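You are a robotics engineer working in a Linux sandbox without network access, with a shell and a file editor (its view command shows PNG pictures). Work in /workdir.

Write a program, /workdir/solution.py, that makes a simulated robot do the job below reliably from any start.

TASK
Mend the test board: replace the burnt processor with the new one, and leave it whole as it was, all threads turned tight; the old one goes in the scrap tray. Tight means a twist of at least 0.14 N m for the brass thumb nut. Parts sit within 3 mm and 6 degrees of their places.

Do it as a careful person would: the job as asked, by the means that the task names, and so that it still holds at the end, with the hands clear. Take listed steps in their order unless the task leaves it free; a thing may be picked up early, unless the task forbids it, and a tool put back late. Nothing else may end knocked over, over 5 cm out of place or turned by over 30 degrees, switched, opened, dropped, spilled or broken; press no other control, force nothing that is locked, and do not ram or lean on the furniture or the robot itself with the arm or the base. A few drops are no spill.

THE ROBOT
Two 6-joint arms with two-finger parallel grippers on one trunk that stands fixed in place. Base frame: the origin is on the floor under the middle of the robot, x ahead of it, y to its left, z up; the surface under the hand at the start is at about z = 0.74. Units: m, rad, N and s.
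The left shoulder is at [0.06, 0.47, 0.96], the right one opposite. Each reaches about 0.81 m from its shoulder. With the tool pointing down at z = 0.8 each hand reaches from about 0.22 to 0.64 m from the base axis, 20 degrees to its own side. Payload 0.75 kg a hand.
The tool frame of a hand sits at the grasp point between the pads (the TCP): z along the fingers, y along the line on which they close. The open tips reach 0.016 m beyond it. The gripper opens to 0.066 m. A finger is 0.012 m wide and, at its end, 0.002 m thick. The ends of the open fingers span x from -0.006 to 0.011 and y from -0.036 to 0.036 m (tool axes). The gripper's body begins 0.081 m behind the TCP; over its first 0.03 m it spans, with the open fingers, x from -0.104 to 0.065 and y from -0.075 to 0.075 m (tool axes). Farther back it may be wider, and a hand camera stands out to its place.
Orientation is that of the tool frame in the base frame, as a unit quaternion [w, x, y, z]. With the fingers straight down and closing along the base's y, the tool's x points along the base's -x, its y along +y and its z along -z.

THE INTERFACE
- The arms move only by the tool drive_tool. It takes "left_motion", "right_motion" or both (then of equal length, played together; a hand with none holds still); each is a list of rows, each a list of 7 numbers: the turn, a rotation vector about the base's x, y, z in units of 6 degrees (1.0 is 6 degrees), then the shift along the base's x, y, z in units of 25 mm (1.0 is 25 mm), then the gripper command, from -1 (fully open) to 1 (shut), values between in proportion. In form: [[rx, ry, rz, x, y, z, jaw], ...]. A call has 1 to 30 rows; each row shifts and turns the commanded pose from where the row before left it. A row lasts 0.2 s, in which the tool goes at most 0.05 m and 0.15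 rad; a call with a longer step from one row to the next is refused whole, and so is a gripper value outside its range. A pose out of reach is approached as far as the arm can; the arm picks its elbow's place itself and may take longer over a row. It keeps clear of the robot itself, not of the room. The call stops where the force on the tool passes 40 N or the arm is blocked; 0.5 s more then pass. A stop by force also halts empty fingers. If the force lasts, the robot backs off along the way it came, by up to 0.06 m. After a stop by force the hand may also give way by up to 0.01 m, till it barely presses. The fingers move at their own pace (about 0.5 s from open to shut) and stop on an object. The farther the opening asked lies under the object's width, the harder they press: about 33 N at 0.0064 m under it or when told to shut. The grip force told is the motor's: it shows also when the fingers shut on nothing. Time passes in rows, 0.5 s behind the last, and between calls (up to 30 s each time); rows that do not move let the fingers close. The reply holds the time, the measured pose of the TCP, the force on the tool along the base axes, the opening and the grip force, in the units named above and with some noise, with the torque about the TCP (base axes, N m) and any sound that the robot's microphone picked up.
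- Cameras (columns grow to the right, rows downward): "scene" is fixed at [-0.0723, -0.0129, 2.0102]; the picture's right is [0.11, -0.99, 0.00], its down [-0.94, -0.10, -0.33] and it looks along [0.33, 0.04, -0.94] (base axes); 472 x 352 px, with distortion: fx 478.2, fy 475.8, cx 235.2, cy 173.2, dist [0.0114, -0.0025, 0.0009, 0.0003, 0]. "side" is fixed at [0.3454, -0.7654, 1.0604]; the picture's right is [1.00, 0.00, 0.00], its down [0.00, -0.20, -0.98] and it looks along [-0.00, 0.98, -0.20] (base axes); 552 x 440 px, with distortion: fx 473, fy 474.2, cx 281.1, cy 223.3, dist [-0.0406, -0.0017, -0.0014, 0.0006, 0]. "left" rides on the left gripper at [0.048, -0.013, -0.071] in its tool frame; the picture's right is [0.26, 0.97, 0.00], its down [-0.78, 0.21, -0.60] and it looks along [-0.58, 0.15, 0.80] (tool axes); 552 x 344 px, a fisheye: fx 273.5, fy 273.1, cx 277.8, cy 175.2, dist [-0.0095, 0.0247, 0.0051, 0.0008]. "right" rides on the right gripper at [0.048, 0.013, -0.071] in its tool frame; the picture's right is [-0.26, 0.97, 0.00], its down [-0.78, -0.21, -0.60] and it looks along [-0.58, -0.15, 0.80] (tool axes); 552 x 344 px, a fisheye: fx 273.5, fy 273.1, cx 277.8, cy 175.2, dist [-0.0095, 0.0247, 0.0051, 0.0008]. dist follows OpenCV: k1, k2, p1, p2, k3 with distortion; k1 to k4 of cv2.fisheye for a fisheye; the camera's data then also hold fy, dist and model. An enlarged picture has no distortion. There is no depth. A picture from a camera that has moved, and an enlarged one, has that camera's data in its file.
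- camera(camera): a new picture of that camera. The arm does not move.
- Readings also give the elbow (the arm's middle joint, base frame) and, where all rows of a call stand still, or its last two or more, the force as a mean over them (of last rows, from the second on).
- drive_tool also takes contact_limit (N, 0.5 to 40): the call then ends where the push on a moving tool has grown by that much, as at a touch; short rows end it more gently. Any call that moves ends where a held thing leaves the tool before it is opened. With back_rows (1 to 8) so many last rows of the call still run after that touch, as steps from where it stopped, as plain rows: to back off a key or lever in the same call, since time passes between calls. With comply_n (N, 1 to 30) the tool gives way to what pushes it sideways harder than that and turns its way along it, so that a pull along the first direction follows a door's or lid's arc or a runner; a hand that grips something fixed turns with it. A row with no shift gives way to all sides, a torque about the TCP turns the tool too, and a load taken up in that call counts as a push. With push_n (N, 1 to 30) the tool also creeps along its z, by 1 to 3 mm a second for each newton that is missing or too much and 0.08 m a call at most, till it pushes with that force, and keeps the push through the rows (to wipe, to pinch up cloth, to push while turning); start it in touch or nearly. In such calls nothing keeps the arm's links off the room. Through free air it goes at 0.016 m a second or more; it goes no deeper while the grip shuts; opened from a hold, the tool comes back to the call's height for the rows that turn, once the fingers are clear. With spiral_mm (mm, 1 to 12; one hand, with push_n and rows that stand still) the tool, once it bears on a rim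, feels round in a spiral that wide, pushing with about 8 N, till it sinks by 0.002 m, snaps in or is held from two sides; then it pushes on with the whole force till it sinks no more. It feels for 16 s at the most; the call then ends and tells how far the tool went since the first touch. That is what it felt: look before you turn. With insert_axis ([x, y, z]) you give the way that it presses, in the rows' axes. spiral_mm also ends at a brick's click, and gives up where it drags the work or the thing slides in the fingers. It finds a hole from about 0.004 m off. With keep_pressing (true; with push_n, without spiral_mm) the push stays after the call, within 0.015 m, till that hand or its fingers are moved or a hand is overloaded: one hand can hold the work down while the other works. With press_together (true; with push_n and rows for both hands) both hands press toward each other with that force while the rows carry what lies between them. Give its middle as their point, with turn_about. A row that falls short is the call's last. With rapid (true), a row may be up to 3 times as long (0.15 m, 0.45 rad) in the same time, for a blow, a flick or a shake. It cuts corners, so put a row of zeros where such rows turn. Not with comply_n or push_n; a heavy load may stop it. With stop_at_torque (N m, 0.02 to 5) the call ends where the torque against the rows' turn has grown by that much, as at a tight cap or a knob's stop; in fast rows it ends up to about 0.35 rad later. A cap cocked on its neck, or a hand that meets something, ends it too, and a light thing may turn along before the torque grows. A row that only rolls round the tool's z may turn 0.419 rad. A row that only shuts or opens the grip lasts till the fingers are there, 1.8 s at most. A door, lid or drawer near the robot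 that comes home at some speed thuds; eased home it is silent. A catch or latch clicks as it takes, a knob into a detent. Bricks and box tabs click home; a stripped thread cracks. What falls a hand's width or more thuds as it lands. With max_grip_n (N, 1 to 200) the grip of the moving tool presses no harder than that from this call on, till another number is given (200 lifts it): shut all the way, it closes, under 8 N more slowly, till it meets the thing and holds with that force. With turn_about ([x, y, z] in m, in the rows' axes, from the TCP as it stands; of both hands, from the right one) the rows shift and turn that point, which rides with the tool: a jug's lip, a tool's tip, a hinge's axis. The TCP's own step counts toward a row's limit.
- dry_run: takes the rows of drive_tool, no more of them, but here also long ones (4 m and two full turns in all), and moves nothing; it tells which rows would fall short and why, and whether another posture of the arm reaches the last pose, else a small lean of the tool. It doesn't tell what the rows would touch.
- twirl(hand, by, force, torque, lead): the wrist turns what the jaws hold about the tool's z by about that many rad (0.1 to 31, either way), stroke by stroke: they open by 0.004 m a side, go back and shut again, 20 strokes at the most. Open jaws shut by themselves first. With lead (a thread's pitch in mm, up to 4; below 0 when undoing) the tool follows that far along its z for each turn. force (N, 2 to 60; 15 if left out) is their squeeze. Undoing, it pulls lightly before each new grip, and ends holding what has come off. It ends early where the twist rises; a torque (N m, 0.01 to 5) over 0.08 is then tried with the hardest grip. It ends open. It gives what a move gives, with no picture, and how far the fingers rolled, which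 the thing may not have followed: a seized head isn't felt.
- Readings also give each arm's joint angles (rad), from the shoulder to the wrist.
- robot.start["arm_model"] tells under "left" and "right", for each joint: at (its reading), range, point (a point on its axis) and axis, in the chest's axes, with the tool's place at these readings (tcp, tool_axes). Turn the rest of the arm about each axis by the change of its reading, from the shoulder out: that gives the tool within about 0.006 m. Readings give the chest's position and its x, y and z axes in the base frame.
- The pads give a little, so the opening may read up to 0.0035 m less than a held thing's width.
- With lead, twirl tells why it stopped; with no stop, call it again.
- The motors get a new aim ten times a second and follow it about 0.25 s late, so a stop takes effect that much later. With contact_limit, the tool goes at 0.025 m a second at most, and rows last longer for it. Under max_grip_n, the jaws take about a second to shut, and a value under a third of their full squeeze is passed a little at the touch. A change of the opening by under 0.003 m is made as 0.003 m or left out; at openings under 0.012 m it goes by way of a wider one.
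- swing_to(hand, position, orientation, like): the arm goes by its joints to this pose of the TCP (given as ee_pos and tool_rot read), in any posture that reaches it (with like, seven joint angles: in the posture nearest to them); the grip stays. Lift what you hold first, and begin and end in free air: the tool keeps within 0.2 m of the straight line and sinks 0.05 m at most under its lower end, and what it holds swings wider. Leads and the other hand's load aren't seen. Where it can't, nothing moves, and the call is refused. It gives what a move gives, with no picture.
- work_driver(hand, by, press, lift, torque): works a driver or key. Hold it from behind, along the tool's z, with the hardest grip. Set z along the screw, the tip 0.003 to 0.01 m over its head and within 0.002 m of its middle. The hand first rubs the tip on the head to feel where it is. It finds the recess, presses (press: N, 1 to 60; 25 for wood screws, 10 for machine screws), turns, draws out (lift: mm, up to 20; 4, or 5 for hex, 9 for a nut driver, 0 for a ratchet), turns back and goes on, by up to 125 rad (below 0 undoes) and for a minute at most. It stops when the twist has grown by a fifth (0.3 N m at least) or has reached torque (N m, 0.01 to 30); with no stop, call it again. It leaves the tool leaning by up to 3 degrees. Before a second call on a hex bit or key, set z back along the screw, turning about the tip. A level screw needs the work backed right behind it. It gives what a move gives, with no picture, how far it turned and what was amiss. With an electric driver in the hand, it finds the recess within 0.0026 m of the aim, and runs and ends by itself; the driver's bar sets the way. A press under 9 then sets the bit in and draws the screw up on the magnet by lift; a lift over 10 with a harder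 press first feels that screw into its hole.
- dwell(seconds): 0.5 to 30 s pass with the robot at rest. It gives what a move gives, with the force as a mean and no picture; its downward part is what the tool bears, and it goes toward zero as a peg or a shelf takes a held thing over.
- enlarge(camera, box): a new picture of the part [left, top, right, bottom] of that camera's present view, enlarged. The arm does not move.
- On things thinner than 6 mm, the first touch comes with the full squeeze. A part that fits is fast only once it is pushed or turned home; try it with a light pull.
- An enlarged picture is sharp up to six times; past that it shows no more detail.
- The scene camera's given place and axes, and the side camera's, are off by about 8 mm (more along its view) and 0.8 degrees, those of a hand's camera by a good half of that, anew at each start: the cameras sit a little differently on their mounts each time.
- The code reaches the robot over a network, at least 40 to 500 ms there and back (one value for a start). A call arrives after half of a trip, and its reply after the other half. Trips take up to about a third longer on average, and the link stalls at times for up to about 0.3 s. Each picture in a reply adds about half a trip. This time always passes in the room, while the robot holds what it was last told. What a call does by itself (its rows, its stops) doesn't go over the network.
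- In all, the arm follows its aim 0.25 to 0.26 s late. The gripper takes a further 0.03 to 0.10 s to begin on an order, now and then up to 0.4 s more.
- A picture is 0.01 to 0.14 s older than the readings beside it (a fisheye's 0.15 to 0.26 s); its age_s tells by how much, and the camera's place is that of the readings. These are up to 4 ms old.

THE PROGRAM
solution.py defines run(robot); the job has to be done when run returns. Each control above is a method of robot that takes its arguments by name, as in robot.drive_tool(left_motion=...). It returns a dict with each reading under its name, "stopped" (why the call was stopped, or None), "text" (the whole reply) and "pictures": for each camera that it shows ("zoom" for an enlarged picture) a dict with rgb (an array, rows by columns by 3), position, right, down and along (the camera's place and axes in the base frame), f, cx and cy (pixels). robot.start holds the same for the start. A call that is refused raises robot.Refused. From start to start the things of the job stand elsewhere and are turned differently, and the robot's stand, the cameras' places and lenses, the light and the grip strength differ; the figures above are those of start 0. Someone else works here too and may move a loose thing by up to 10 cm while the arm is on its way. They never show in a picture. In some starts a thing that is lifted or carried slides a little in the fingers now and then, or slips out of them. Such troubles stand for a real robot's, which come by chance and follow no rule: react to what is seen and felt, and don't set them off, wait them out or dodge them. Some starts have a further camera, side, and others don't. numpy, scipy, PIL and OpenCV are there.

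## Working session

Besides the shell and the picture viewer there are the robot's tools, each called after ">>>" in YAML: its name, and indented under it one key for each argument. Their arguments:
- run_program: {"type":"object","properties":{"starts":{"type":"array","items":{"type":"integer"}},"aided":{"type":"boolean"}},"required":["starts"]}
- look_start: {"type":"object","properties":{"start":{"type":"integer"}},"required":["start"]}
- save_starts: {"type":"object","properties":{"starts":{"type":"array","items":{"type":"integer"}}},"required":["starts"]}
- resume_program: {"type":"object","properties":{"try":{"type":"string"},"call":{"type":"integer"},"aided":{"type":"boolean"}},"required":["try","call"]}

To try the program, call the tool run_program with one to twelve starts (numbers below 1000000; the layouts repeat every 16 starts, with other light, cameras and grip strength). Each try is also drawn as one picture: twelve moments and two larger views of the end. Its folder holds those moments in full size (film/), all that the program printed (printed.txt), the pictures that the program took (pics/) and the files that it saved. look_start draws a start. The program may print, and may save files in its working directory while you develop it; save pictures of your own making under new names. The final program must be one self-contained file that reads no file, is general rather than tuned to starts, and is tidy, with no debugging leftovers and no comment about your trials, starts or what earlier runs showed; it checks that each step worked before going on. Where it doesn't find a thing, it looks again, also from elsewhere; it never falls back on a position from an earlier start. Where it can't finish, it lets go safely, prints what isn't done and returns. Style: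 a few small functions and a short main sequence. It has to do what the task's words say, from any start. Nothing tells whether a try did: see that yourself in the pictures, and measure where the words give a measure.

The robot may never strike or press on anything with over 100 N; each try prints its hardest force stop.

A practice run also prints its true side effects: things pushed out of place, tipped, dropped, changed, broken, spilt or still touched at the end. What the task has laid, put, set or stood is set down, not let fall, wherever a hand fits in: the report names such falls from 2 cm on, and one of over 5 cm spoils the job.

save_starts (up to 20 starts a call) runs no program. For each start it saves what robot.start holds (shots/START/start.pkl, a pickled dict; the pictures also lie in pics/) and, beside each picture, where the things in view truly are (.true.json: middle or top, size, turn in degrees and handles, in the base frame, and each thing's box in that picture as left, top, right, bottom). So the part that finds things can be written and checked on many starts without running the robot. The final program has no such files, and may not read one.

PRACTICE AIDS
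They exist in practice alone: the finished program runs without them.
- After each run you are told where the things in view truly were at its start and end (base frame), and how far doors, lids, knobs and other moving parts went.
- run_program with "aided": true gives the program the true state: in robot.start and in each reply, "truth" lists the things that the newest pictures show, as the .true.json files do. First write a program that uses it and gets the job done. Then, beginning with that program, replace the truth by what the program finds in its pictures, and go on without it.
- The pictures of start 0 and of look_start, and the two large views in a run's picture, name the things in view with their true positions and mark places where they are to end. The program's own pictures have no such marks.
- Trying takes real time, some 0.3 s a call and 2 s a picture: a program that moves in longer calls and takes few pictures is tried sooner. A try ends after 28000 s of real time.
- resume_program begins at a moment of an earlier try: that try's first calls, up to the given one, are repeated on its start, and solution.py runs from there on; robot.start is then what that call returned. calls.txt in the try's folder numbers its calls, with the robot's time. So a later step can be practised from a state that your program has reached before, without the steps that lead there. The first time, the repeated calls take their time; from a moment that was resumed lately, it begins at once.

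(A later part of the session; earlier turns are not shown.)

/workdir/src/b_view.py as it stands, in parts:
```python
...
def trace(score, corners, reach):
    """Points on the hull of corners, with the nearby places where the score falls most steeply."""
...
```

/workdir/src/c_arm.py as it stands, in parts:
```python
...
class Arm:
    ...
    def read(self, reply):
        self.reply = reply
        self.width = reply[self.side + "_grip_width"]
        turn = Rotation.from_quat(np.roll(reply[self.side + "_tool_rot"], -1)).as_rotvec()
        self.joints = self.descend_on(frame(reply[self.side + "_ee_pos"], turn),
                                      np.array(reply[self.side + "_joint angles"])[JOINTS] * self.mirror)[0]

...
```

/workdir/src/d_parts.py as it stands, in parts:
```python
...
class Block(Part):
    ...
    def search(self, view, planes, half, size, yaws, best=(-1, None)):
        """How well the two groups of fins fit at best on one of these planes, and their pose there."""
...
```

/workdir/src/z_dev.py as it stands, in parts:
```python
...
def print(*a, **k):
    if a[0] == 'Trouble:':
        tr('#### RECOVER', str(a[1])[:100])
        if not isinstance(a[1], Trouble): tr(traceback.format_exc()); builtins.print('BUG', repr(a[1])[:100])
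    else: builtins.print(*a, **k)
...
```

```bash
cd /workdir && cat src/f_job.py
```

```text
# ---------------------------------------------------------------- the job

TILES = [upright(x, y, TABLE) for y in (-0.2, 0, 0.2, -0.4) for x in (-0.13, 0.03)]
MAT = grid(upright(-0.04, 0, TABLE), 0.36, 1.5 * MM)
ATTEMPTS = 10


class Job:
    """The steps of the repair. Each begins by looking where its part is, so that it can be tried again."""

    def __init__(self, robot):
        self.robot = robot
        self.bench = Bench(robot)
        self.hands = [Hand(robot, side, self.bench) for side in ("left", "right")]
        self.tray = Tray("scrap tray", TILES[1])
        self.nuts = [Nut(name, stud, self.tray) for name, stud in zip(("left nut", "right nut"), STUDS)]
        self.block = Block("finned block", SEAT)
        self.bar = Bar("clamp bar", SEAT @ SLOT)
        self.burnt = Chip("burnt processor", SOCKET, burnt=True)
        self.fresh = Chip("new processor", TILES[0], burnt=False)
        self.block_place = self.spare = None
        self.bench.parts = [*self.nuts, self.block, self.burnt, self.fresh, self.tray]

    def take_stock(self):
        for hand in self.hands:
            hand.swing(hand.lead(hand.solve(hand.resting_place())))
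        self.bench.map_board()
        self.find(self.fresh)
        self.find(self.tray)
        offset = self.use(self.nearest_hand(STUDS[0])).error[6:9].copy()
        self.bench.base = nudged(self.bench.base, offset)
        for hand in self.hands:
            hand.error[6:9] -= offset * hand.ready
        self.block_place = self.set_aside(self.block, [self.nearest_hand(SEAT)], (-0.14, 0.04))

    def clear_view(self, but=None):
        for hand in self.hands:
            if hand is not but and apart(hand.pose(), hand.resting_place()) > 0.03:
                hand.rise()
                hand.travel(hand.resting_place())

    def nearest_hand(self, pose):
        """In a near tie it is the hand of that side of the board, which leans clear of the block."""
        return min(self.hands, key=lambda hand: hand.distance(pose[:3, 3]) - 0.1 * hand.sign * pose[1, 3])

    def other(self, hand):
        return self.hands[hand is self.hands[0]]

    def use(self, hand):
        self.clear_view(but=hand)
        if not hand.ready:
            hand.calibrate()
        return hand

    def look_from_afar(self, tile):
        self.clear_view()
        return self.bench.zoom(carry(tile, cuboid(0.28, 0.28, 0, 0)))

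    def look_by_hand(self, tile):
        hand = self.use(self.nearest_hand(tile))
        hand.hover(downward(*tile[:2, 3], 0, np.pi) @ frame((-0.04, 0, 0)), 0.95)
        return hand.snap(hand.box_round(carry(tile, cylinder(0.16, 0, 0))))

    def sightings(self, part, look, tile):
        """Where a look at a tile shows the part, nearest first, apart from its twin and from known decoys."""
        view = look(tile)
        twins = [twin.ground() for twin in self.bench.parts if type(twin) is type(part) and twin is not part]
        others = [at_height(other, tile[2, 3], (view.pose - other)[:3, 3]) for other in twins + part.decoys]
        return sorted((pose for pose in part.sight(view, grid(tile, 0.14, 0.5 * MM)) if self.bench.bears(pose)
                       and all(apart(part.ground(pose), other) > 0.018 for other in others)),
                      key=lambda pose: apart(part.ground(pose), tile))

    def guesses(self, part, look):
        """Where the part may be, and within what distance: at its last place, or wherever something like it shows."""
        yield part.ground(), 6 * MM
        for tile in (at_height(part.ground(), TABLE), *TILES):
            for pose in self.sightings(part, look, tile):
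                yield part.ground(pose), 0.02

    def find(self, part):
        """Look for a part with the fixed camera, then with the hands, until it shows in the middle of a picture."""
        if isinstance(part, Nut):
            self.find(self.tray)
        for look in (self.look_from_afar, self.look_by_hand):
            for place, within in self.guesses(part, look):
                seen = self.sightings(part, look, place)
                if seen and apart(part.ground(seen[0]), place) < within:
                    part.pose = seen[0]
                    return
        part.decoys.clear()
        raise Trouble(f"the {part.name} is nowhere to be seen")

    def survey(self):
        """How much bare mat there is round each place."""
        self.clear_view()
        room = free_room(self.bench.zoom(MAT[::480, ::480].reshape(-1, 3)), MAT)
        return np.where(MAT[..., 0] < 0.1, room, 0)

    def best_place(self, room, outline, hands, near):
        """The place where all points of an outline lie on bare mat, within reach of these hands, and its worth."""
        margin = np.min([np.roll(room, -np.rint(point / (1.5 * MM)).astype(int), (0, 1)) for point in outline], 0)
        beyond = np.max([abs(hand.distance(MAT) - 0.425) for hand in hands], 0) - 0.145
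        worth = np.minimum(margin, 0.03) - 0.04 * norm(MAT[..., :2] - near, axis=-1) - 0.5 * np.maximum(beyond, 0)
        worth[(margin < 0.008) | (beyond > 0.05) | (MAT[..., 0] > 0.02)] = -np.inf
        worth[self.bench.ahead(MAT) < 0.085] = -np.inf
        return upright(*MAT.reshape(-1, 3)[worth.argmax()]), worth.max()

    def set_aside(self, part, hands, near):
        """Choose where a part goes to wait, or when something goes wrong; nuts leave room for the block."""
        room = self.survey()
        if isinstance(part, Nut):
            room = np.minimum(room, norm((MAT - self.block_place[:3, 3]) * (1, 0.6, 0), axis=-1) - 0.045)
        self.spare, worth = self.best_place(room, part.outline, hands, near)
        if worth == -np.inf:
            raise Trouble(f"there is no room for the {part.name}")
        return self.spare

    def turning_place(self, part, hand):
        """A hand, this one if it may be, and a place on the mat where it can lean both ways over a part."""
        room = self.survey()
        mat = cv2.convexHull(MAT[room > 0][:, :2].astype(np.float32))
        spots = sorted(MAT[::14, ::14][room[::14, ::14] > 0.025], key=lambda spot: norm(spot - part.pose[:3, 3]))
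        path = [part.tipped(np.eye(4), np.pi - share * part.leans.sum()) @ part.grip(np.pi - part.leans[0])
                for share in (0, 1, 0.25, 0.5, 0.75)]
        path += [pose @ frame((0, 0, -0.08)) for pose in path[:2]]
        for hand, spot, yaw in product((hand, self.other(hand)), spots, np.arange(0, 360, 15) * DEG):
            place = upright(*spot, yaw)
            ends = carry(place, [[0.15, 0, 0], [-0.11, 0, 0]])[:, :2].tolist()
            if (all(cv2.pointPolygonTest(mat, end, False) > 0 for end in ends)
                    and all(hand.at_ease(part, place @ pose) for pose in path)):
                return hand, place
        raise Trouble(f"there is no room to turn the {part.name} over")

    def hand_over(self, part, taker):
        """Have the other hand lay a part on the mat where this one reaches it, if there is such a place."""
        try:
            place = part.laid(self.set_aside(part, self.hands, part.pose[:2, 3]))
        except Trouble:
            return
        giver = self.use(self.other(taker))
        giver.pick(part, place)
        giver.park(place)
        self.find(part)

    def fetch(self, part, hand, target):
        self.find(part)
        own, others = (arm.lean_for(part.pose @ part.grips[0]) for arm in (hand, self.other(hand)))
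        if own > others + 2 * DEG or sum(part.misses.values()) % 4 == 3 and others < 15 * DEG:
            self.hand_over(part, hand)
        self.spare = part.ground()
        if on_board(part.pose) or isinstance(part, Chip):
            self.set_aside(part, [hand], part.pose[:2, 3])
        self.use(hand).pick(part, target)

    def inspect(self, part, hand):
        self.use(hand).spot(part, hand.rolled(downward(*part.ground()[:2, 3], HOVER), 0))

    def find_nut(self, nut, stud):
        """Near its stud, only a close look tells whether a nut is on it."""
        self.find(nut)
        if apart(nut.pose, stud) < 0.07:
            self.inspect(nut, self.nearest_hand(stud))

    def take_off_nut(self, nut, stud):
        self.find_nut(nut, stud)
        hand = self.nearest_hand(nut.pose)
        place = self.set_aside(nut, [hand], (-0.06, 2.5 * stud[1, 3]))
        if on_stud(nut.pose):
            self.use(hand).reach_for(nut, stud, -STROKE)
            hand.unscrew(nut)
        elif on_board(nut.pose):
            self.use(hand).pick(nut, place)
        if hand.part:
            hand.park(nut.laid(place))

    def take_off_block(self):
        self.find(self.block)
        if on_board(self.block.pose):
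            hand = self.nearest_hand(SEAT)
            place = self.set_aside(self.block, [hand], self.block_place[:2, 3])
            self.use(hand).pick(self.block, place)
            hand.park(place)

    def scrap_chip(self):
        self.find(self.tray)
        self.find(self.burnt)
        if apart(self.burnt.pose, self.tray.pose) < 0.035:
            return
        hand = self.nearest_hand(self.burnt.pose)
        if hand.distance(self.tray.pose[:3, 3]) > 0.68:
            hand = self.nearest_hand(self.tray.pose)

        def place():
            middle = upright(*self.tray.pose[:2, 3], TRAY_FLOOR, wrapped(yaw_of(self.tray.pose), np.pi / 2))
            return self.burnt.laid(nudged(middle, -0.012 * hand.outward(middle)))

        self.fetch(self.burnt, hand, place())
        hand.carry_to(place())
        self.tray.pose = hand.examine(self.tray, self.tray.pose, (6, 6, 3), (1, 1, 3))
        hand.park(place(), TRAY_FLOOR)
        self.find(self.tray)
        self.find(self.burnt)
        if apart(self.burnt.pose, self.tray.pose) > 0.035:
            raise Trouble("the burnt processor is not in the tray")

    def fit_chip(self):
        hand = self.nearest_hand(SOCKET)
        self.find(self.fresh)
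        if self.fresh.tipping():
            self.inspect(self.fresh, self.nearest_hand(self.fresh.pose))
        if self.fresh.tipping():
            self.stand_up(self.fresh, hand)
        self.fetch(self.fresh, hand, SOCKET)
        if self.fresh.tipping():
            raise Trouble("the new processor lies upside down")
        hand.carry_to(SOCKET)
        hand.line_up(SOCKET, SOCKET[2, 3] + 11 * MM)
        hand.set_down(SOCKET, SOCKET[2, 3])
        hand.locate()
        self.fresh.pose = hand.examine(self.fresh, SOCKET, (2, 2, 2), (4, 4, 3))
        check_place(self.fresh, SOCKET, 1.3 * MM, 3 * DEG)

    def fit_block(self):
        """Thread the bar on its studs first, then shift the block along it into its guides."""
        hand = self.nearest_hand(SEAT)
        self.fetch(self.block, hand, SEAT)
        hand.lift()
        hand.check_hold()
        slid = self.bar.slide(hand.view_of(self.bar, self.block.pose @ SLOT, 0.02), self.block.pose @ SLOT)
        threading = SEAT @ upright(0, -slid, 0)
        hand.carry_to(threading)
        hand.line_up(threading, SEAT[2, 3] + 24 * MM)
        hand.lower(hand.resting(threading, SEAT[2, 3] + 11 * MM), 0, self.block)
        if abs(slid) > 1.5 * MM:
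            hand.line_up(SEAT, SEAT[2, 3] + 11 * MM)
        hand.set_down(SEAT, SEAT[2, 3])
        hand.locate()
        self.block.pose = hand.examine(self.block, SEAT)
        self.bar.pose = hand.examine(self.bar, SEAT @ SLOT, (0.5, 3, 6), (2, 0.3, 0.5))
        check_place(self.block, SEAT, 2 * MM, 2.5 * DEG)
        check_place(self.bar, SEAT @ SLOT, 3 * MM, 3 * DEG)

    def stand_up(self, part, hand):
        """Right a fallen part: taken leaning one way and set down leaning the other, it settles on its next side."""
        hand, place = self.turning_place(part, hand)
        self.fetch(part, hand, part.laid(place))
        self.spare = place
        hand.park(part.laid(place))
        for tipping in np.arange(part.tipping(), 0.1, -part.topple):
            turned = part.tipped(place, tipping - part.leans.sum())
            hand.pick(part, turned, [part.grip(tipping - part.leans[0])])
            hand.park(turned)

    def fit_nut(self, nut, stud):
        """Run a nut down to just over the bar: tightened alone, it would tip the bar and the block."""
        hand = self.nearest_hand(stud)
        fallen = nut.tipping()
        self.find_nut(nut, stud)
        if (fallen or nut.tipping()) and not on_stud(nut.pose):
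            self.stand_up(nut, hand)
        if on_stud(nut.pose):
            self.use(hand).reach_for(nut, stud, STROKE)
            hand.close_on(nut)
            hand.comes_off(nut)
        else:
            self.fetch(nut, hand, stud)
            if nut.tipping():
                raise Trouble(f"the {nut.name} has fallen over")
        if hand.part:
            hand.carry_to(stud)
            hand.start_thread(stud)
        hand.screw_down(nut, BAR_TOP + 0.5 * MM)
        self.check_nut(hand, nut, stud)

    def tighten_nut(self, nut, stud):
        hand = self.use(self.nearest_hand(stud))
        hand.reach_for(nut, stud, STROKE)
        hand.screw_down(nut)
        self.check_nut(hand, nut, stud)

    def check_nut(self, hand, nut, stud):
        hand.locate()
        nut.pose = hand.examine(nut, stud, (0.5, 0.5, 4))
        check_place(nut, stud, 2.8 * MM, 5 * DEG)

    def recover(self):
        """Set down what is held, open the fingers and get clear."""
        for hand in self.hands:
            if hand.holds():
                hand.lift()
                here = hand.part.pose
                hand.convey(nudged(hand.pose(), np.r_[(self.spare - here)[:2, 3], 0]))
                hand.sink(raised(hand.pose(), TABLE - 0.015 - hand.lowest(hand.pose())))
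                hand.part.pose = level(hand.pose() @ hand.hold)
            if hand.pose()[2, 3] < HOVER - 0.01:
                hand.let_go()
                hand.settle()

    def persist(self, step, fresh=True):
        """Try a step again and again, each time from a safe state; tells whether it worked."""
        for attempt in range(ATTEMPTS):
            try:
                if attempt or not fresh:
                    self.recover()
                step()
                return True
            except Exception as trouble:
                print("Trouble:", trouble)
        return False

    def steps(self):
        left, right = zip(self.nuts, STUDS)
        return [("find the parts", self.take_stock),
                ("take off the left nut", lambda: self.take_off_nut(*left)),
                ("take off the right nut", lambda: self.take_off_nut(*right)),
                ("take off the finned block with its bar", self.take_off_block),
                ("put the burnt processor in the scrap tray", self.scrap_chip),
                ("fit the new processor", self.fit_chip),
                ("fit the finned block with its bar", self.fit_block),
                ("fit the left nut", lambda: self.fit_nut(*left)),
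                ("fit the right nut", lambda: self.fit_nut(*right)),
                ("tighten the right nut", lambda: self.tighten_nut(*right)),
                ("tighten the left nut", lambda: self.tighten_nut(*left)),
                ("check that the right nut is still tight", lambda: self.tighten_nut(*right)),
                ("take the hands away", self.clear_view)]


def check_place(part, goal, shift, tilt):
    if norm(gap(goal, part.pose)[3:]) > shift or tilt_of(part.pose) > tilt:
        raise Trouble(f"the {part.name} does not sit in its place")


def run(robot):
    job = Job(robot)
    steps = job.steps()
    while steps and job.persist(steps[0][1]):
        steps.pop(0)
    if steps:
        job.persist(job.clear_view, fresh=False)
        print("Not done:", "; ".join(name for name, _ in steps))
```

```bash
cd /workdir && cat > /tmp/q.py <<'E'
import pickle,numpy as np
np.set_printoptions(precision=2,suppress=True,linewidth=200)
L=pickle.load(open('runs/077_start262/log.pkl','rb'))
for n,name,kw,r in L:
    if 150<=n<=176:
        rows=kw.get('left_motion'); s=np.sum(rows,0)[3:6]*25 if rows else None
        print(n,name,round(r.get('time',0),1),len(rows) if rows else '',s,np.array(r.get('left_ee_pos',[0]*3))*1000,r.get('left_force'),r.get('left_grip_width'),r.get('left_grasp_force'),[ (t['centre'],t['yaw']) for t in r.get('truth',[]) if 'nut' in t['name']][:1])
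E
python3 /tmp/q.py
```

```text
150 drive_tool 207.5 1 [-0.55  0.46 -0.07] [459.2  15.4 809.2] [6.1, -6.5, -0.7] 0.0311 0.0 [([0.462, 0.022, 0.792], 134.0)]
151 drive_tool 208.6 1 [0. 0. 0.] [459.6  16.2 809.1] [-1.9, 1.6, 0.2] 0.0202 33.1 [([0.462, 0.022, 0.792], 134.0)]
152 drive_tool 215.4 30 [ 0.08  0.07 -0.01] [459.7  15.8 809.7] [15.5, -15.0, 3.7] 0.0202 33.2 [([0.462, 0.022, 0.793], 57.0)]
153 drive_tool 217.2 5 [-0.06 -0.03  0.  ] [459.6  15.9 810. ] [-0.9, 1.6, -0.4] 0.0201 32.7 [([0.462, 0.022, 0.793], 104.0)]
154 drive_tool 218.1 1 [ 4.74 -1.   21.96] [459.6  16.2 810.4] [10.8, -13.1, -12.9] 0.0201 32.9 [([0.462, 0.022, 0.793], 104.0)]
155 drive_tool 219.1 1 [ -4.74   1.   -21.96] [459.4  16.1 810.2] [-8.6, 9.7, -0.3] 0.0201 32.9 [([0.462, 0.022, 0.793], 104.0)]
156 drive_tool 220.2 1 [0. 0. 0.] [458.9  16.1 810.1] [-1.3, 1.5, -1.5] 0.0311 0.0 [([0.462, 0.022, 0.793], 104.0)]
157 drive_tool 224.6 17 [-0.02 -0.04  0.  ] [457.4  15.1 807. ] [-0.8, 0.6, -1.1] 0.0311 0.1 [([0.462, 0.022, 0.793], 104.0)]
158 swing_to 225.5  None [456.9  15.6 807.1] [-8.4, 9.8, -1.6] 0.0311 0.1 [([0.462, 0.022, 0.793], 104.0)]
159 dwell 226.7  None [457.   15.4 807.4] [-8.4, 8.2, -0.4] 0.0311 0.2 [([0.462, 0.022, 0.793], 104.0)]
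160 camera 0  None [0 0 0] None None None [([0.462, 0.022, 0.793], 104.0)]
161 enlarge 0  None [0 0 0] None None None [([0.462, 0.022, 0.793], 104.0)]
162 drive_tool 228.6 1 [-0.71  0.79 -1.44] [457.1  14.9 807.9] [4.7, -4.8, 0.3] 0.0311 0.2 [([0.462, 0.022, 0.793], 104.0)]
163 drive_tool 229.7 1 [1.57 0.63 2.58] [457.4  16.  809.8] [-10.1, 11.3, -1.0] 0.0311 0.0 [([0.462, 0.022, 0.793], 104.0)]
164 drive_tool 230.8 1 [ 1.32 -0.32  0.08] [460.7  14.6 813.8] [5.7, -5.8, 1.6] 0.0311 0.0 [([0.462, 0.022, 0.793], 104.0)]
165 drive_tool 231.7 1 [-1.29  0.83 -2.22] [458.7  17.2 807. ] [11.5, -11.1, -0.1] 0.0311 0.1 [([0.462, 0.022, 0.793], 104.0)]
166 drive_tool 232.7 1 [ 0.2  -1.17  3.17] [458.6  16.2 809.5] [5.2, -7.4, 0.0] 0.0311 0.0 [([0.462, 0.022, 0.793], 104.0)]
167 drive_tool 233.8 1 [0. 0. 0.] [458.8  16.2 809.3] [-8.2, 9.6, -0.8] 0.0202 33.0 [([0.462, 0.022, 0.793], 104.0)]
168 drive_tool 240.6 30 [ 0.08  0.07 -0.01] [459.6  16.  810.7] [1.8, -2.6, -1.0] 0.0204 33.8 [([0.462, 0.022, 0.793], 17.0)]
169 drive_tool 242.3 5 [-0.06 -0.03  0.  ] [459.7  15.9 810.8] [2.3, -2.7, 1.1] 0.0202 32.8 [([0.462, 0.022, 0.793], 19.0)]
170 drive_tool 243.3 1 [ 1.9   0.31 15.46] [459.6  16.1 811.1] [16.9, -19.7, -11.1] 0.0202 32.9 [([0.462, 0.022, 0.793], 19.0)]
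171 drive_tool 244.2 1 [ -1.9   -0.31 -15.46] [460.4  15.2 816.4] [-14.6, 15.1, 0.9] 0.0201 33.5 [([0.463, 0.021, 0.799], 20.0)]
172 drive_tool 245.3 1 [0. 0. 0.] [460.5  14.2 815.2] [6.9, -7.0, 1.1] 0.0311 0.1 [([0.119, 0.519, 0.073], 21.0)]
173 drive_tool 249.5 17 [-0.02 -0.04  0.  ] [459.5  15.3 813.7] [-3.5, 4.7, 0.7] 0.0311 0.1 [([0.809, 0.354, 0.011], 168.0)]
174 swing_to 250.4  None [459.5  15.3 813.7] [-3.8, 5.0, 0.1] 0.0311 0.1 [([0.923, 0.324, 0.011], 28.0)]
175 dwell 251.6  None [459.5  15.2 813.7] [-3.5, 4.7, 0.1] 0.0311 0.1 [([0.92, 0.323, 0.011], 28.0)]
176 camera 0  None [0 0 0] None None None [([0.92, 0.323, 0.011], 28.0)]
```

```bash
cd /workdir && awk '$1>=290 && $1<=335' runs/077_start259/trace.txt | cut -c1-200; echo; awk '$1>=280 && $1<=325' runs/077_start263/trace.txt | cut -c1-200; echo;  awk '$1>=570 && $1<=612' runs/077_start259/trace.txt | cut -c1-200
```

```text
 291 fit: right nut [ -0.3 -60.3  41.9] y0.0 t0.7 d[-0.3 -0.3 -0.4] m0.96 of 1 T:(-121,127,0 y169 t0) (0,-60,41 y219 t0)
 294 close_on: l [ -1.3 -59.3  63.8] y140.7 t179.2 F[-0.7  0.1  0.7] w20.2 g32.8
 294 regrip: z42.13
 296 roll: q2.89 lag -8 T-0.03 z64.3 w20.1
 298 comes_off: False l [ -1.2 -59.1  64.5] y113.2 t179.3 F[-2.5  3.6 -2.2] w20.1 g33.0
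 304 fit: right nut [ -0.3 -60.3  42.7] y-0.1 t0.7 d[-0.3 -0.3 -0.4] m0.96 of 1 T:(-121,127,0 y169 t0) (0,-60,42 y190 t0)
 307 close_on: l [ -0.7 -60.2  67.3] y140.7 t179.0 F[-3.5  4.  -0.4] w20.2 g33.2
 307 regrip: z42.90
 309 roll: q2.90 lag -3 T0.02 z67.9 w20.1
 311 comes_off: False l [  1.1 -61.6  70.5] y112.9 t179.6 F[ 1.3 -1.6  0.7] w20.1 g33.4
 317 fit: FAIL right nut [  0.1 -59.9  47.8] y0.0 t0.3 d[0.1 0.1 4. ] m0.08 of 1 T:(-121,127,0 y169 t0) (71,-115,-4 y-62 t90)
 317    xx regrip: the right nut is not as it should be
 317 #### RECOVER the right nut is not as it should be
 324 find: scrap tray [  25.4 -202.1    0. ] y-89.5 t0.0 T:(25,-201,0 y0 t0)
 327 find: right nut [  75.1 -124.3   10.8] y120.0 t90.0 T:(-121,127,0 y169 t0) (71,-115,-4 y-62 t90)
 328 set_aside: right nut [ -59.5 -150.     0. ] y-0.0 t0.0
 328 ==== step 3
 329 find: finned block [-0.5 -0.  23. ] y-0.0 t0.0 T:(0,0,23 y0 t0)
 330 set_aside: finned block [-56.5 193.5   0. ] y-0.0 t0.0

 282 fit: right nut [ -0.1 -60.3  41.7] y-0.0 t0.4 d[-0.1 -0.3 -0.4] m0.92 of 1 T:(-59,150,0 y152 t0) (0,-60,41 y225 t0)
 283 close_on: l [ -0.7 -60.   63.8] y151.2 t179.6 F[ 1.4 -0.8 -0.6] w20.0 g33.1
 283 regrip: z41.96
 285 roll: q2.90 lag 0 T-0.05 z64.6 w20.0
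 287 comes_off: False l [ -1.  -59.6  64.7] y123.3 t179.7 F[-3.5  2.7 -0.3] w20.0 g32.9
 293 fit: right nut [ -0.  -60.3  42.5] y0.1 t0.4 d[-0.  -0.3 -0.4] m0.92 of 1 T:(-59,150,0 y152 t0) (0,-60,42 y197 t0)
 294 close_on: l [ -0.5 -60.1  64.4] y151.1 t179.6 F[ 0.7 -1.9  1.1] w20.0 g33.1
 294 regrip: z42.73
 296 roll: q2.90 lag 1 T0.02 z64.9 w20.0
 298 comes_off: False l [  0.2 -60.5  67.4] y123.6 t179.3 F[-2.4  0.9  1.8] w20.0 g32.9
 305 fit: FAIL right nut [  0.  -59.9  46.6] y0.0 t0.1 d[0.  0.1 2.9] m0.07 of 1 T:(-59,150,0 y152 t0) (-211,-206,-2 y-59 t90)
 305    xx regrip: the right nut is not as it should be
 305 #### RECOVER the right nut is not as it should be
 312 find: scrap tray [   9.9 -192.5    0. ] y-80.5 t0.0 T:(9,-192,0 y10 t0)
 316 find: right nut [-214.8 -196.4   10.8] y-60.0 t90.0 T:(-59,150,0 y152 t0) (-211,-206,-2 y-59 t90)
 317 set_aside: right nut [ -74.5 -163.5    0. ] y-0.0 t0.0
 317 ==== step 3
 318 find: finned block [-0.  1. 23.] y-0.0 t0.0 T:(0,0,23 y0 t0)
 319 set_aside: finned block [-160.    40.5    0. ] y-0.0 t0.0
 325 fit: finned block [ 0.2 -0.  23.1] y-0.3 t0.6 d[ 0.2 -0.2  0.1] m1.00 of 1 T:(0,0,23 y0 t0)

 574 fit: finned block [ 0.2 -0.5 22.6] y0.0 t0.7 d[ 0.2 -0.5 -0.4] m0.96 of 1 T:(0,0,23 y0 t0)
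 575 fit: clamp bar [ 1.1 -0.1 27. ] y0.1 t1.9 d[ 1.1 -0.1 -2. ] m0.65 of 1 T:(0,-1,29 y0 t0)
 575 ==== step 7
 579 find: scrap tray [  25.1 -202.1    0. ] y-90.0 t0.0 T:(25,-201,0 y0 t0)
 580 find: left nut [-120.2  128.     0.8] y0.4 t0.0 T:(-121,127,0 y169 t0) (71,-115,-4 y-62 t90)
 581 find: scrap tray [  25.3 -202.     0. ] y-89.6 t0.0 T:(25,-201,0 y0 t0)
 582 find: left nut [-120.5  128.     0.8] y0.4 t0.0 T:(-121,127,0 y169 t0) (71,-115,-4 y-62 t90)
 588 fit: left nut [-121.7  127.7    0.5] y0.3 t0.7 d[-1.4  0.3 -0.4] m0.96 of 1 T:(-121,127,0 y169 t0) (71,-115,-4 y-62 t90)
 594 fit: FAIL left nut [-121.7  127.7    0.5] y0.3 t0.0 d[0. 0. 0.] m0.00 of 1 T:(-39,156,0 y231 t180) (71,-115,-4 y-62 t90)
 594 #### RECOVER the left nut is not as it should be
 602 find: scrap tray [  25.3 -202.     0. ] y-89.5 t0.0 T:(25,-201,0 y0 t0)
 605 find: left nut [-40.5 155.5  21. ] y0.3 t180.0 T:(-39,156,0 y231 t180) (71,-115,-4 y-62 t90)
 606 turning_place: left [-64. 186.   0.] y30.0 t0.0
 607 find: scrap tray [  25.3 -202.     0. ] y-90.0 t0.0 T:(25,-201,0 y0 t0)
 608 find: left nut [-40.6 155.4  21. ] y0.3 t180.0 T:(-39,156,0 y231 t180) (71,-115,-4 y-62 t90)
```

```bash
cd /workdir && cat > /tmp/q.py <<'E'
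import pickle,numpy as np,sys
np.set_printoptions(precision=2,suppress=True,linewidth=200)
def dump(run,a,b,side='left'):
    L=pickle.load(open(f'runs/{run}/log.pkl','rb'))
    print(run)
    for n,name,kw,r in L:
        if a<=n<=b and 'time' in r:
            rows=kw.get(side+'_motion'); s=np.sum(rows,0)[3:6]*25 if rows else None
            print(n,name,round(r.get('time',0),1),len(rows) if rows else '',s,np.array(r.get(side+'_ee_pos',[0]*3))*1000,r.get(side+'_force'),r.get(side+'_torque'),r.get(side+'_grip_width'),[ (t['centre'],t['yaw'],t['tilt']) for t in r.get('truth',[]) if 'nut' in t['name']][-1:])
if __name__=='__main__':
    dump('077_start259',307,313); dump('077_start263',294,300)
E
python3 /tmp/q.py; grep -l "xx regrip" runs/0[4-7]*/trace.txt
```

```text
077_start259
307 drive_tool 553.4 1 [0. 0. 0.] [413.5  52.6 806.9] [-3.5, 4.0, -0.4] [-0.14, -0.12, -0.03] 0.0202 [([0.412, 0.052, 0.793], 99.0, 0)]
308 drive_tool 560.4 30 [ 0.14 -0.01  0.  ] [414.   52.3 808.1] [-0.2, 1.2, -0.1] [-0.1, 0.01, 0.06] 0.0201 [([0.412, 0.052, 0.794], 23.0, 1)]
309 drive_tool 562.4 5 [-0.09  0.03 -0.  ] [414.1  52.4 807.5] [-9.1, 10.4, 0.3] [-0.24, -0.12, 0.02] 0.0201 [([0.412, 0.052, 0.793], 71.0, 1)]
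310 drive_tool 563.6 1 [ 1.91 -2.41 18.21] [413.8  52.8 809.4] [1.1, -0.6, -6.6] [-0.15, -0.23, 0.0] 0.0201 [([0.412, 0.052, 0.795], 71.0, 1)]
311 drive_tool 564.9 1 [ -1.91   2.41 -18.21] [415.3  51.1 810.1] [1.3, -1.6, 0.7] [0.18, 0.17, 0.02] 0.0201 [([0.414, 0.05, 0.796], 71.0, 1)]
312 drive_tool 566.3 1 [0. 0. 0.] [415.3  51.1 809.9] [-1.3, 1.6, 1.5] [0.03, -0.1, -0.01] 0.0311 [([0.407, -0.004, 0.755], -145.0, 137)]
313 drive_tool 570.7 17 [-0.05 -0.02 -0.  ] [413.2  53.1 806.9] [-6.6, 8.1, -0.5] [-0.15, -0.23, -0.05] 0.0311 [([0.483, -0.003, 0.751], -152.0, 90)]
077_start263
294 drive_tool 455.6 1 [0. 0. 0.] [460.8  99.  804.8] [0.7, -1.9, 1.1] [0.18, 0.03, -0.03] 0.02 [([0.462, 0.102, 0.793], 107.0, 0)]
295 drive_tool 462.4 30 [ 0.13 -0.02  0.01] [461.3  99.7 805.2] [-7.0, 7.4, 0.3] [-0.14, -0.31, -0.07] 0.02 [([0.462, 0.102, 0.793], 32.0, 1)]
296 drive_tool 464.1 5 [-0.08  0.03 -0.  ] [461.2  99.2 805.3] [3.0, -3.7, 0.7] [0.09, 0.27, 0.02] 0.02 [([0.462, 0.102, 0.793], 80.0, 1)]
297 drive_tool 465.2 1 [ 3.23 -2.47 19.7 ] [460.  100.2 807.3] [1.3, -0.8, -8.5] [-0.18, -0.2, 0.0] 0.02 [([0.461, 0.103, 0.795], 80.0, 1)]
298 drive_tool 466.2 1 [ -3.23   2.47 -19.7 ] [461.7  98.5 807.9] [-2.4, 0.9, 1.8] [0.13, 0.26, -0.01] 0.02 [([0.463, 0.101, 0.796], 80.0, 1)]
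299 drive_tool 467.2 1 [ 0.55 -0.51  2.9 ] [461.6  98.4 807.8] [-0.6, -0.9, 0.3] [0.16, 0.05, -0.01] 0.02 [([0.463, 0.101, 0.796], 80.0, 1)]
300 drive_tool 468.3 1 [0. 0. 0.] [461.5  98.3 807.8] [0.2, -0.3, 0.8] [0.18, 0.08, -0.02] 0.0312 [([0.385, 0.035, 0.752], -34.0, 95)]
runs/044_start10/trace.txt
runs/044_start6/trace.txt
runs/045_start10/trace.txt
runs/046_start10/trace.txt
runs/050_start35/trace.txt
runs/077_start259/trace.txt
runs/077_start262/trace.txt
runs/077_start263/trace.txt
```

```bash
cd /workdir && cat > /tmp/r.py <<'E'
import re,glob
# for each unscrew: last regrip z, roll z, comes_off result and z
for f in sorted(glob.glob('runs/0[5-7]*/trace.txt')):
    lines=open(f).read().split('\n'); step=None; out=[]
    rz=None
    for l in lines:
        m=re.search(r'==== step (\d+)',l)
        if m: step=int(m[1])
        m=re.search(r'regrip: z([\d.]+)',l)
        if m: gz=float(m[1])
        m=re.search(r'roll: q([\d.-]+) lag (\S+) T(\S+) z([\d.]+)',l)
        if m: rz=float(m[4])
        m=re.search(r'comes_off: (\w+) \w \[\s*(\S+)\s+(\S+)\s+([\d.]+)\s*\]',l)
        if m and step in (1,2) and rz and (m[1]=='True' or float(m[4])-rz>1.2):
            out.append(f'{m[1][0]} g{gz:.1f} dz{float(m[4])-rz:.1f}')
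    if out: print(f[5:17],' | '.join(out))
E
python3 /tmp/r.py | tail -90
```

```text
050_start34/ T g43.1 dz3.7 | T g42.8 dz3.4
050_start35/ F g43.0 dz3.5 | T g42.3 dz5.9
050_start36/ T g43.2 dz3.6 | T g42.9 dz5.1
050_start38/ T g42.9 dz3.0 | T g42.7 dz3.4
050_start43/ T g42.8 dz3.8 | T g43.0 dz3.9
050_start7/t T g43.2 dz2.4 | T g43.2 dz2.2
051_start48/ T g43.2 dz3.6 | T g42.8 dz3.8
051_start49/ T g43.2 dz3.5 | T g42.7 dz4.4
051_start50/ T g43.1 dz4.8 | T g43.1 dz2.2
051_start53/ T g43.1 dz3.7 | F g38.7 dz1.2 | T g42.9 dz4.3
051_start54/ T g43.2 dz2.6 | T g43.0 dz4.0
051_start56/ T g43.3 dz4.6 | T g43.0 dz3.1
051_start58/ T g43.0 dz4.6 | T g42.9 dz3.0
051_start61/ T g43.1 dz3.8 | T g43.0 dz4.0
052_start64/ T g43.2 dz3.7 | T g42.6 dz3.3
052_start65/ T g43.2 dz4.6 | T g42.8 dz3.4
052_start66/ T g43.1 dz5.0 | T g42.9 dz3.6
052_start70/ T g43.3 dz3.3 | T g42.7 dz4.7
052_start74/ T g42.8 dz3.7 | T g43.1 dz5.9
052_start77/ T g43.1 dz3.5 | T g42.9 dz4.2
054_start80/ T g43.1 dz4.0 | T g42.5 dz2.7
054_start81/ T g43.2 dz3.1 | T g43.1 dz3.9
054_start86/ T g43.2 dz4.6 | T g42.9 dz3.8
054_start90/ T g43.1 dz3.5 | T g42.7 dz3.7
054_start93/ T g43.1 dz4.7 | T g42.7 dz4.9
055_start129 T g43.0 dz4.2 | T g42.7 dz4.7
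055_start130 T g42.9 dz3.2 | T g42.8 dz3.8
055_start131 T g43.1 dz3.7 | T g43.0 dz2.6
055_start134 T g42.8 dz4.6 | T g42.7 dz3.9
055_start136 T g43.0 dz3.9 | T g42.9 dz3.3
055_start138 T g43.1 dz3.5 | T g42.8 dz5.8
055_start141 T g43.1 dz4.4 | T g43.0 dz4.6
064_start273 T g42.9 dz3.9 | T g43.1 dz4.3
064_start314 T g42.6 dz3.2 | T g42.7 dz6.9
064_start332 T g42.9 dz3.4 | T g43.2 dz2.7
065_start135 T g43.1 dz2.8 | T g43.6 dz2.8
065_start215 T g43.1 dz4.0 | T g43.3 dz3.0
065_start231 T g43.2 dz3.7 | T g42.9 dz2.8
065_start314 T g42.6 dz3.5 | F g38.9 dz1.2 | T g42.9 dz6.6
066_start242 T g43.2 dz4.1 | T g43.1 dz4.3
066_start268 T g42.9 dz6.3 | T g42.6 dz4.9
066_start274 T g43.3 dz5.2 | T g42.8 dz5.1
066_start287 T g43.3 dz4.3 | T g42.7 dz2.8
066_start298 T g43.0 dz2.9 | T g42.9 dz7.4
066_start329 T g43.1 dz3.3 | T g42.7 dz3.5
066_start334 T g42.9 dz5.2 | T g42.6 dz3.5
066_start335 T g43.0 dz4.0 | T g42.8 dz3.3
066_start337 T g43.1 dz4.3 | T g42.8 dz4.2
066_start352 T g43.1 dz3.6 | T g42.7 dz3.9
068_start409 T g43.1 dz5.3 | T g42.8 dz2.3
070_start209 T g43.1 dz3.6 | T g43.0 dz3.3
070_start210 T g43.0 dz3.8 | T g42.8 dz5.4
070_start218 T g43.2 dz2.9 | F g39.3 dz1.5 | T g42.8 dz6.9
070_start221 T g43.1 dz4.8 | T g43.1 dz4.9
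070_start223 T g42.8 dz4.2 | T g42.5 dz2.9
071_start209 T g43.0 dz3.4 | T g43.0 dz2.9
071_start210 T g43.2 dz3.8 | F g39.0 dz1.2 | T g42.8 dz4.7
071_start212 T g43.1 dz3.9 | T g42.9 dz3.5
071_start213 T g43.2 dz4.7 | T g43.0 dz6.3
071_start214 T g43.0 dz5.1 | T g42.6 dz5.3
071_start217 T g43.0 dz3.4 | T g42.8 dz4.8
073_start217 T g43.0 dz4.5 | T g42.7 dz2.5
073_start221 T g43.0 dz4.1 | T g43.1 dz3.9
073_start224 T g43.0 dz3.9 | T g42.9 dz5.2
074_start217 T g42.9 dz3.5 | T g42.9 dz4.2
074_start218 T g43.2 dz4.0 | T g42.8 dz3.2
074_start221 T g43.1 dz4.6 | T g43.1 dz3.6
074_start224 T g43.1 dz3.9 | T g42.8 dz6.0
075_start209 T g43.1 dz3.5 | T g43.0 dz4.2
075_start210 T g43.1 dz3.6 | T g42.8 dz5.0
075_start212 T g43.1 dz2.4 | T g42.8 dz8.1
075_start213 T g43.2 dz3.9 | T g42.9 dz4.0
075_start214 T g42.9 dz6.1 | T g42.8 dz4.8
075_start221 T g43.1 dz4.9 | T g43.0 dz4.3
076_start234 T g43.0 dz3.1 | T g43.1 dz4.3
076_start235 T g43.2 dz4.2 | T g43.1 dz5.2
076_start246 T g43.2 dz5.8 | T g43.0 dz3.3
076_start250 T g43.1 dz2.7 | T g43.1 dz10.9
077_start256 T g43.2 dz3.5 | T g42.7 dz3.4
077_start257 T g43.3 dz3.0 | T g42.8 dz3.2
077_start258 T g43.3 dz5.2 | T g43.0 dz5.9
077_start259 T g43.2 dz4.3 | F g42.9 dz2.6
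077_start260 T g43.1 dz3.6 | T g42.8 dz6.6
077_start261 T g43.1 dz4.1 | T g43.0 dz4.1
077_start262 F g43.0 dz5.5
077_start263 T g43.2 dz3.1 | F g42.7 dz2.5
077_start264 T g43.3 dz4.1 | T g43.1 dz3.3
077_start265 T g42.8 dz3.0 | T g43.1 dz2.9
077_start266 T g43.0 dz3.3 | F g38.4 dz1.5 | T g43.0 dz3.2
077_start267 T g43.1 dz3.0 | T g43.3 dz5.1
```

```bash
cd /workdir && cat > /tmp/r.py <<'E'
import re,glob,pickle,numpy as np
rows=[]
for f in sorted(glob.glob('runs/0[5-7]*/trace.txt')):
    try: L={n:(name,kw,r) for n,name,kw,r in pickle.load(open(f.replace('trace.txt','log.pkl'),'rb'))}
    except Exception: continue
    step=None; gz=0
    for l in open(f):
        m=re.search(r'==== step (\d+)',l)
        if m: step=int(m[1])
        m=re.search(r'regrip: z([\d.]+)',l)
        if m: gz=float(m[1])
        m=re.search(r'^\s*(\d+) comes_off: (\w+) (\w)',l)
        if m:
            n=int(m[1]); side='left' if m[3]=='l' else 'right'; ok=m[2]=='True'
            k=n if ok else n-1
            try:
                z=lambda i:L[i][2][side+'_ee_pos'][2]*1000
                cmd=np.sum(L[k][1][side+'_motion'],0)[5]*25
                rows.append((f[5:17],step,ok,gz,z(k)-z(k-1),(z(n)-z(k-1)),L[k][2][side+'_force'][2],cmd,n))
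            except Exception as e: pass
held=[r for r in rows if not r[2]]; free=[r for r in rows if r[2]]
print(len(held),len(free))
for name,R in(('held',held),('free',free)):
    a=np.array([r[4:8] for r in R]); print(name); print(np.percentile(a,[0,1,10,50,90,99,100],axis=0).round(1))
for r in sorted(held,key=lambda r:-r[4])[:14]: print(r[:3],np.round(r[3:],1))
print([ (r[0],r[1],r[-1]) for r in free if r[1] not in (1,2)])
E
python3 /tmp/r.py; awk '$1>=320 && $1<=345' runs/077_start267/trace.txt | cut -c1-260; grep -n -B12 "does not catch" runs/077_start267/trace.txt | cut -c1-230 | head -60
```

```text
1217 188
held
[[ -0.2  -0.4 -25.3  10.3]
 [ -0.1  -0.2 -23.7  12. ]
 [  0.   -0.1 -20.9  14.1]
 [  0.2   0.  -17.4  17.7]
 [  0.5   0.2 -13.7  21.9]
 [  1.1   1.   -7.9  30.4]
 [  2.    5.6  -1.7  33.7]]
free
[[ 2.2  2.2 -8.3 11. ]
 [ 2.3  2.3 -8.2 11.9]
 [ 2.9  2.9 -7.6 13.6]
 [ 3.9  3.9 -6.8 17.5]
 [ 5.2  5.2 -5.5 22.1]
 [ 7.5  7.5 -4.1 30.1]
 [10.9 10.9 -3.5 36.2]]
('077_start263', 2, False) [ 42.7   2.    2.6  -8.5  19.7 298. ]
('050_start35/', 1, False) [ 43.    1.9   3.5  -6.6  16.6 156. ]
('077_start259', 2, False) [ 42.9   1.9   2.6  -6.6  18.2 311. ]
('077_start266', 2, False) [ 38.4   1.6   1.5 -18.8  23.1 226. ]
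('070_start218', 2, False) [ 39.3   1.5   1.5 -18.5  20.9 244. ]
('064_start314', 2, False) [ 40.6   1.3   1.1 -15.7  21.8 259. ]
('065_start314', 2, False) [ 38.9   1.3   1.2 -16.4  21.  228. ]
('077_start262', 1, False) [ 40.9   1.3   1.1 -18.9  24.7 120. ]
('071_start210', 2, False) [ 39.    1.3   1.2 -16.7  17.9 252. ]
('064_start314', 2, False) [ 37.9   1.2   0.7 -19.5  21.9 210. ]
('076_start250', 2, False) [ 38.4   1.2   1.  -18.3  18.  247. ]
('054_start86/', 1, False) [ 39.3   1.1   0.4 -17.8  24.   98. ]
('064_start314', 2, False) [ 42.1   1.1   0.8 -11.6  22.6 285. ]
('065_start314', 2, False) [ 38.    1.1   1.   -5.1  23.8 216. ]
[('065_start314', 8, 829), ('066_start298', 7, 716), ('066_start298', 7, 806), ('077_start267', 8, 998), ('077_start267', 8, 1085)]
 320 comes_off: True r [ -3.5 -60.   71.8] y-139.4 t171.0 F[ 2.4  3.  -6.1] w20.0 g33.4
 322 fit: right nut [ -1.1 -60.7  65.7] y1.1 t12.3 d[-0.5  0.4  8.6] m0.79 of 15 T:(-59,149,0 y165 t0) (-2,-58,54 y147 t20)
 322 check_hold: [-0.2  2.5 13.9] tilt [20.4 -2.1]
 329 fit: right nut [ -60.  -150.4   31.5] y0.1 t1.6 d[-0.5 -0.2  0.2] m0.82 of 15 T:(-59,149,0 y165 t0) (-62,-148,18 y148 t32)
 329 check_hold: [-0.6  2.3 13.5] tilt [22.  -1.7]
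 331 fit: right nut [ -60.3 -151.5    9.6] y0.4 t1.9 d[-0.6 -0.3 -0.3] m0.83 of 15 T:(-59,149,0 y165 t0) (-61,-149,-4 y149 t33)
 331 check_hold: [-1.2  2.1 13.5] tilt [23.6 -1.3]
 333 sink: -0.0,-0.9,13.1 0.7,-0.5,13.2 F10.3
 333    xx lower: something is in the way at the right nut
 333 #### RECOVER something is in the way at the right nut
335- 964 fit: right nut [-102.4 -128.9   27.5] y134.6 t0.2 d[-0.3  0.1 -0.2] m1.00 of 1 T:(0,60,38 y268 t0) (-102,-128,27 y101 t0)
336- 964 check_hold: [-1.2 -0.1 23. ] tilt [-0.3  0.1]
337- 972 fit: right nut [  0.9 -62.4  56.5] y0.4 t9.0 d[-0.1 -0.   0.2] m0.93 of 1 T:(0,60,38 y268 t0) (0,-64,54 y-33 t9)
338- 972 check_hold: [-1.1 -0.  22.8] tilt [0.1 0.1]
339- 973 roll: q2.89 lag -7 T-0.03 z77.9 w20.0
340- 978 fit: right nut [ -0.4 -60.5  53.1] y176.1 t9.4 d[ 0.   0.1 -0.1] m0.98 of 1 T:(0,60,38 y268 t0) (-1,-61,51 y142 t9)
341- 978 check_hold: [-1.1 -0.1 22.9] tilt [-0.3  0.2]
342- 990 trim: 12 calls, miss [ 0.2  0.  -0.9]
343- 996 sink: -1.1,-0.9,10.2 -0.8,-0.9,7.0 -0.8,-0.6,6.0 0.0,-0.2,6.0 0.0,-0.2,6.0 0.0,-0.1,6.0 F9.9
344- 996 lower: r [ -1.4 -62.1  67.7] y-138.8 t170.8 F[5.7 5.2 9.9] w20.0 g33.3 off [ 0.  -0.1  0. ]
345- 997 roll: q-2.90 lag 4 T0.05 z62.2 w20.0
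346- 998 comes_off: True r [  3.2 -69.7  66.8] y-111.7 t171.9 F[ 3.   1.9 -6. ] w20.0 g33.0
347: 998 #### RECOVER the right nut does not catch its thread
--
357-1054 close_on: r [ -93.1 -134.3   23.6] y44.8 t179.7 F[-2.8 -3.4  2.7] w20.2 g33.2
358-1056 fit: right nut [ -92.3 -134.4   27.5] y-0.2 t0.3 d[ 0.2  0.  -0.3] m0.98 of 1 T:(0,60,38 y268 t0) (-92,-134,27 y172 t0)
359-1056 check_hold: [ 0.1 -0.1 23.1] tilt [ 0.6 -0.2]
360-1063 fit: right nut [ -0.  -61.8  58. ] y0.4 t9.7 d[-0.   0.1  0. ] m0.94 of 1 T:(0,60,38 y268 t0) (-1,-63,55 y173 t9)
361-1063 check_hold: [ 0.1  0.  23. ] tilt [ 0.7 -0.3]
362-1064 roll: q2.90 lag -4 T-0.01 z79.7 w20.2
363-1069 fit: right nut [ -1.2 -62.2  49.2] y176.1 t7.9 d[ 0.2  0.2 -0.1] m0.98 of 1 T:(0,60,38 y268 t0) (-2,-63,47 y-9 t8)
364-1069 check_hold: [ 0.4  0.  23.2] tilt [ 0.1 -0.2]
365-1083 sink: -0.9,-0.8,11.0 -1.6,-1.6,6.4 1.0,0.8,4.4 0.8,0.5,2.8 0.5,0.1,3.2 1.4,1.3,2.2 1.4,1.3,2.1 1.4,1.4,2.0 1.2,0.9,2.1 1.2,0.9,2.0 F8.9
366-1083 lower: r [ -1.3 -62.   63.6] y-138.7 t171.0 F[4.7 5.1 8.9] w20.2 g33.6 off [ 1.2  0.9 -4. ]
367-1084 roll: q-2.88 lag 25 T0.18 z58.6 w20.0
368-1085 comes_off: True r [ -8.1 -55.2  64.5] y-109.5 t170.8 F[ 5.5  6.4 -5.4] w20.0 g33.3
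369:1085 #### RECOVER the right nut does not catch its thread
```

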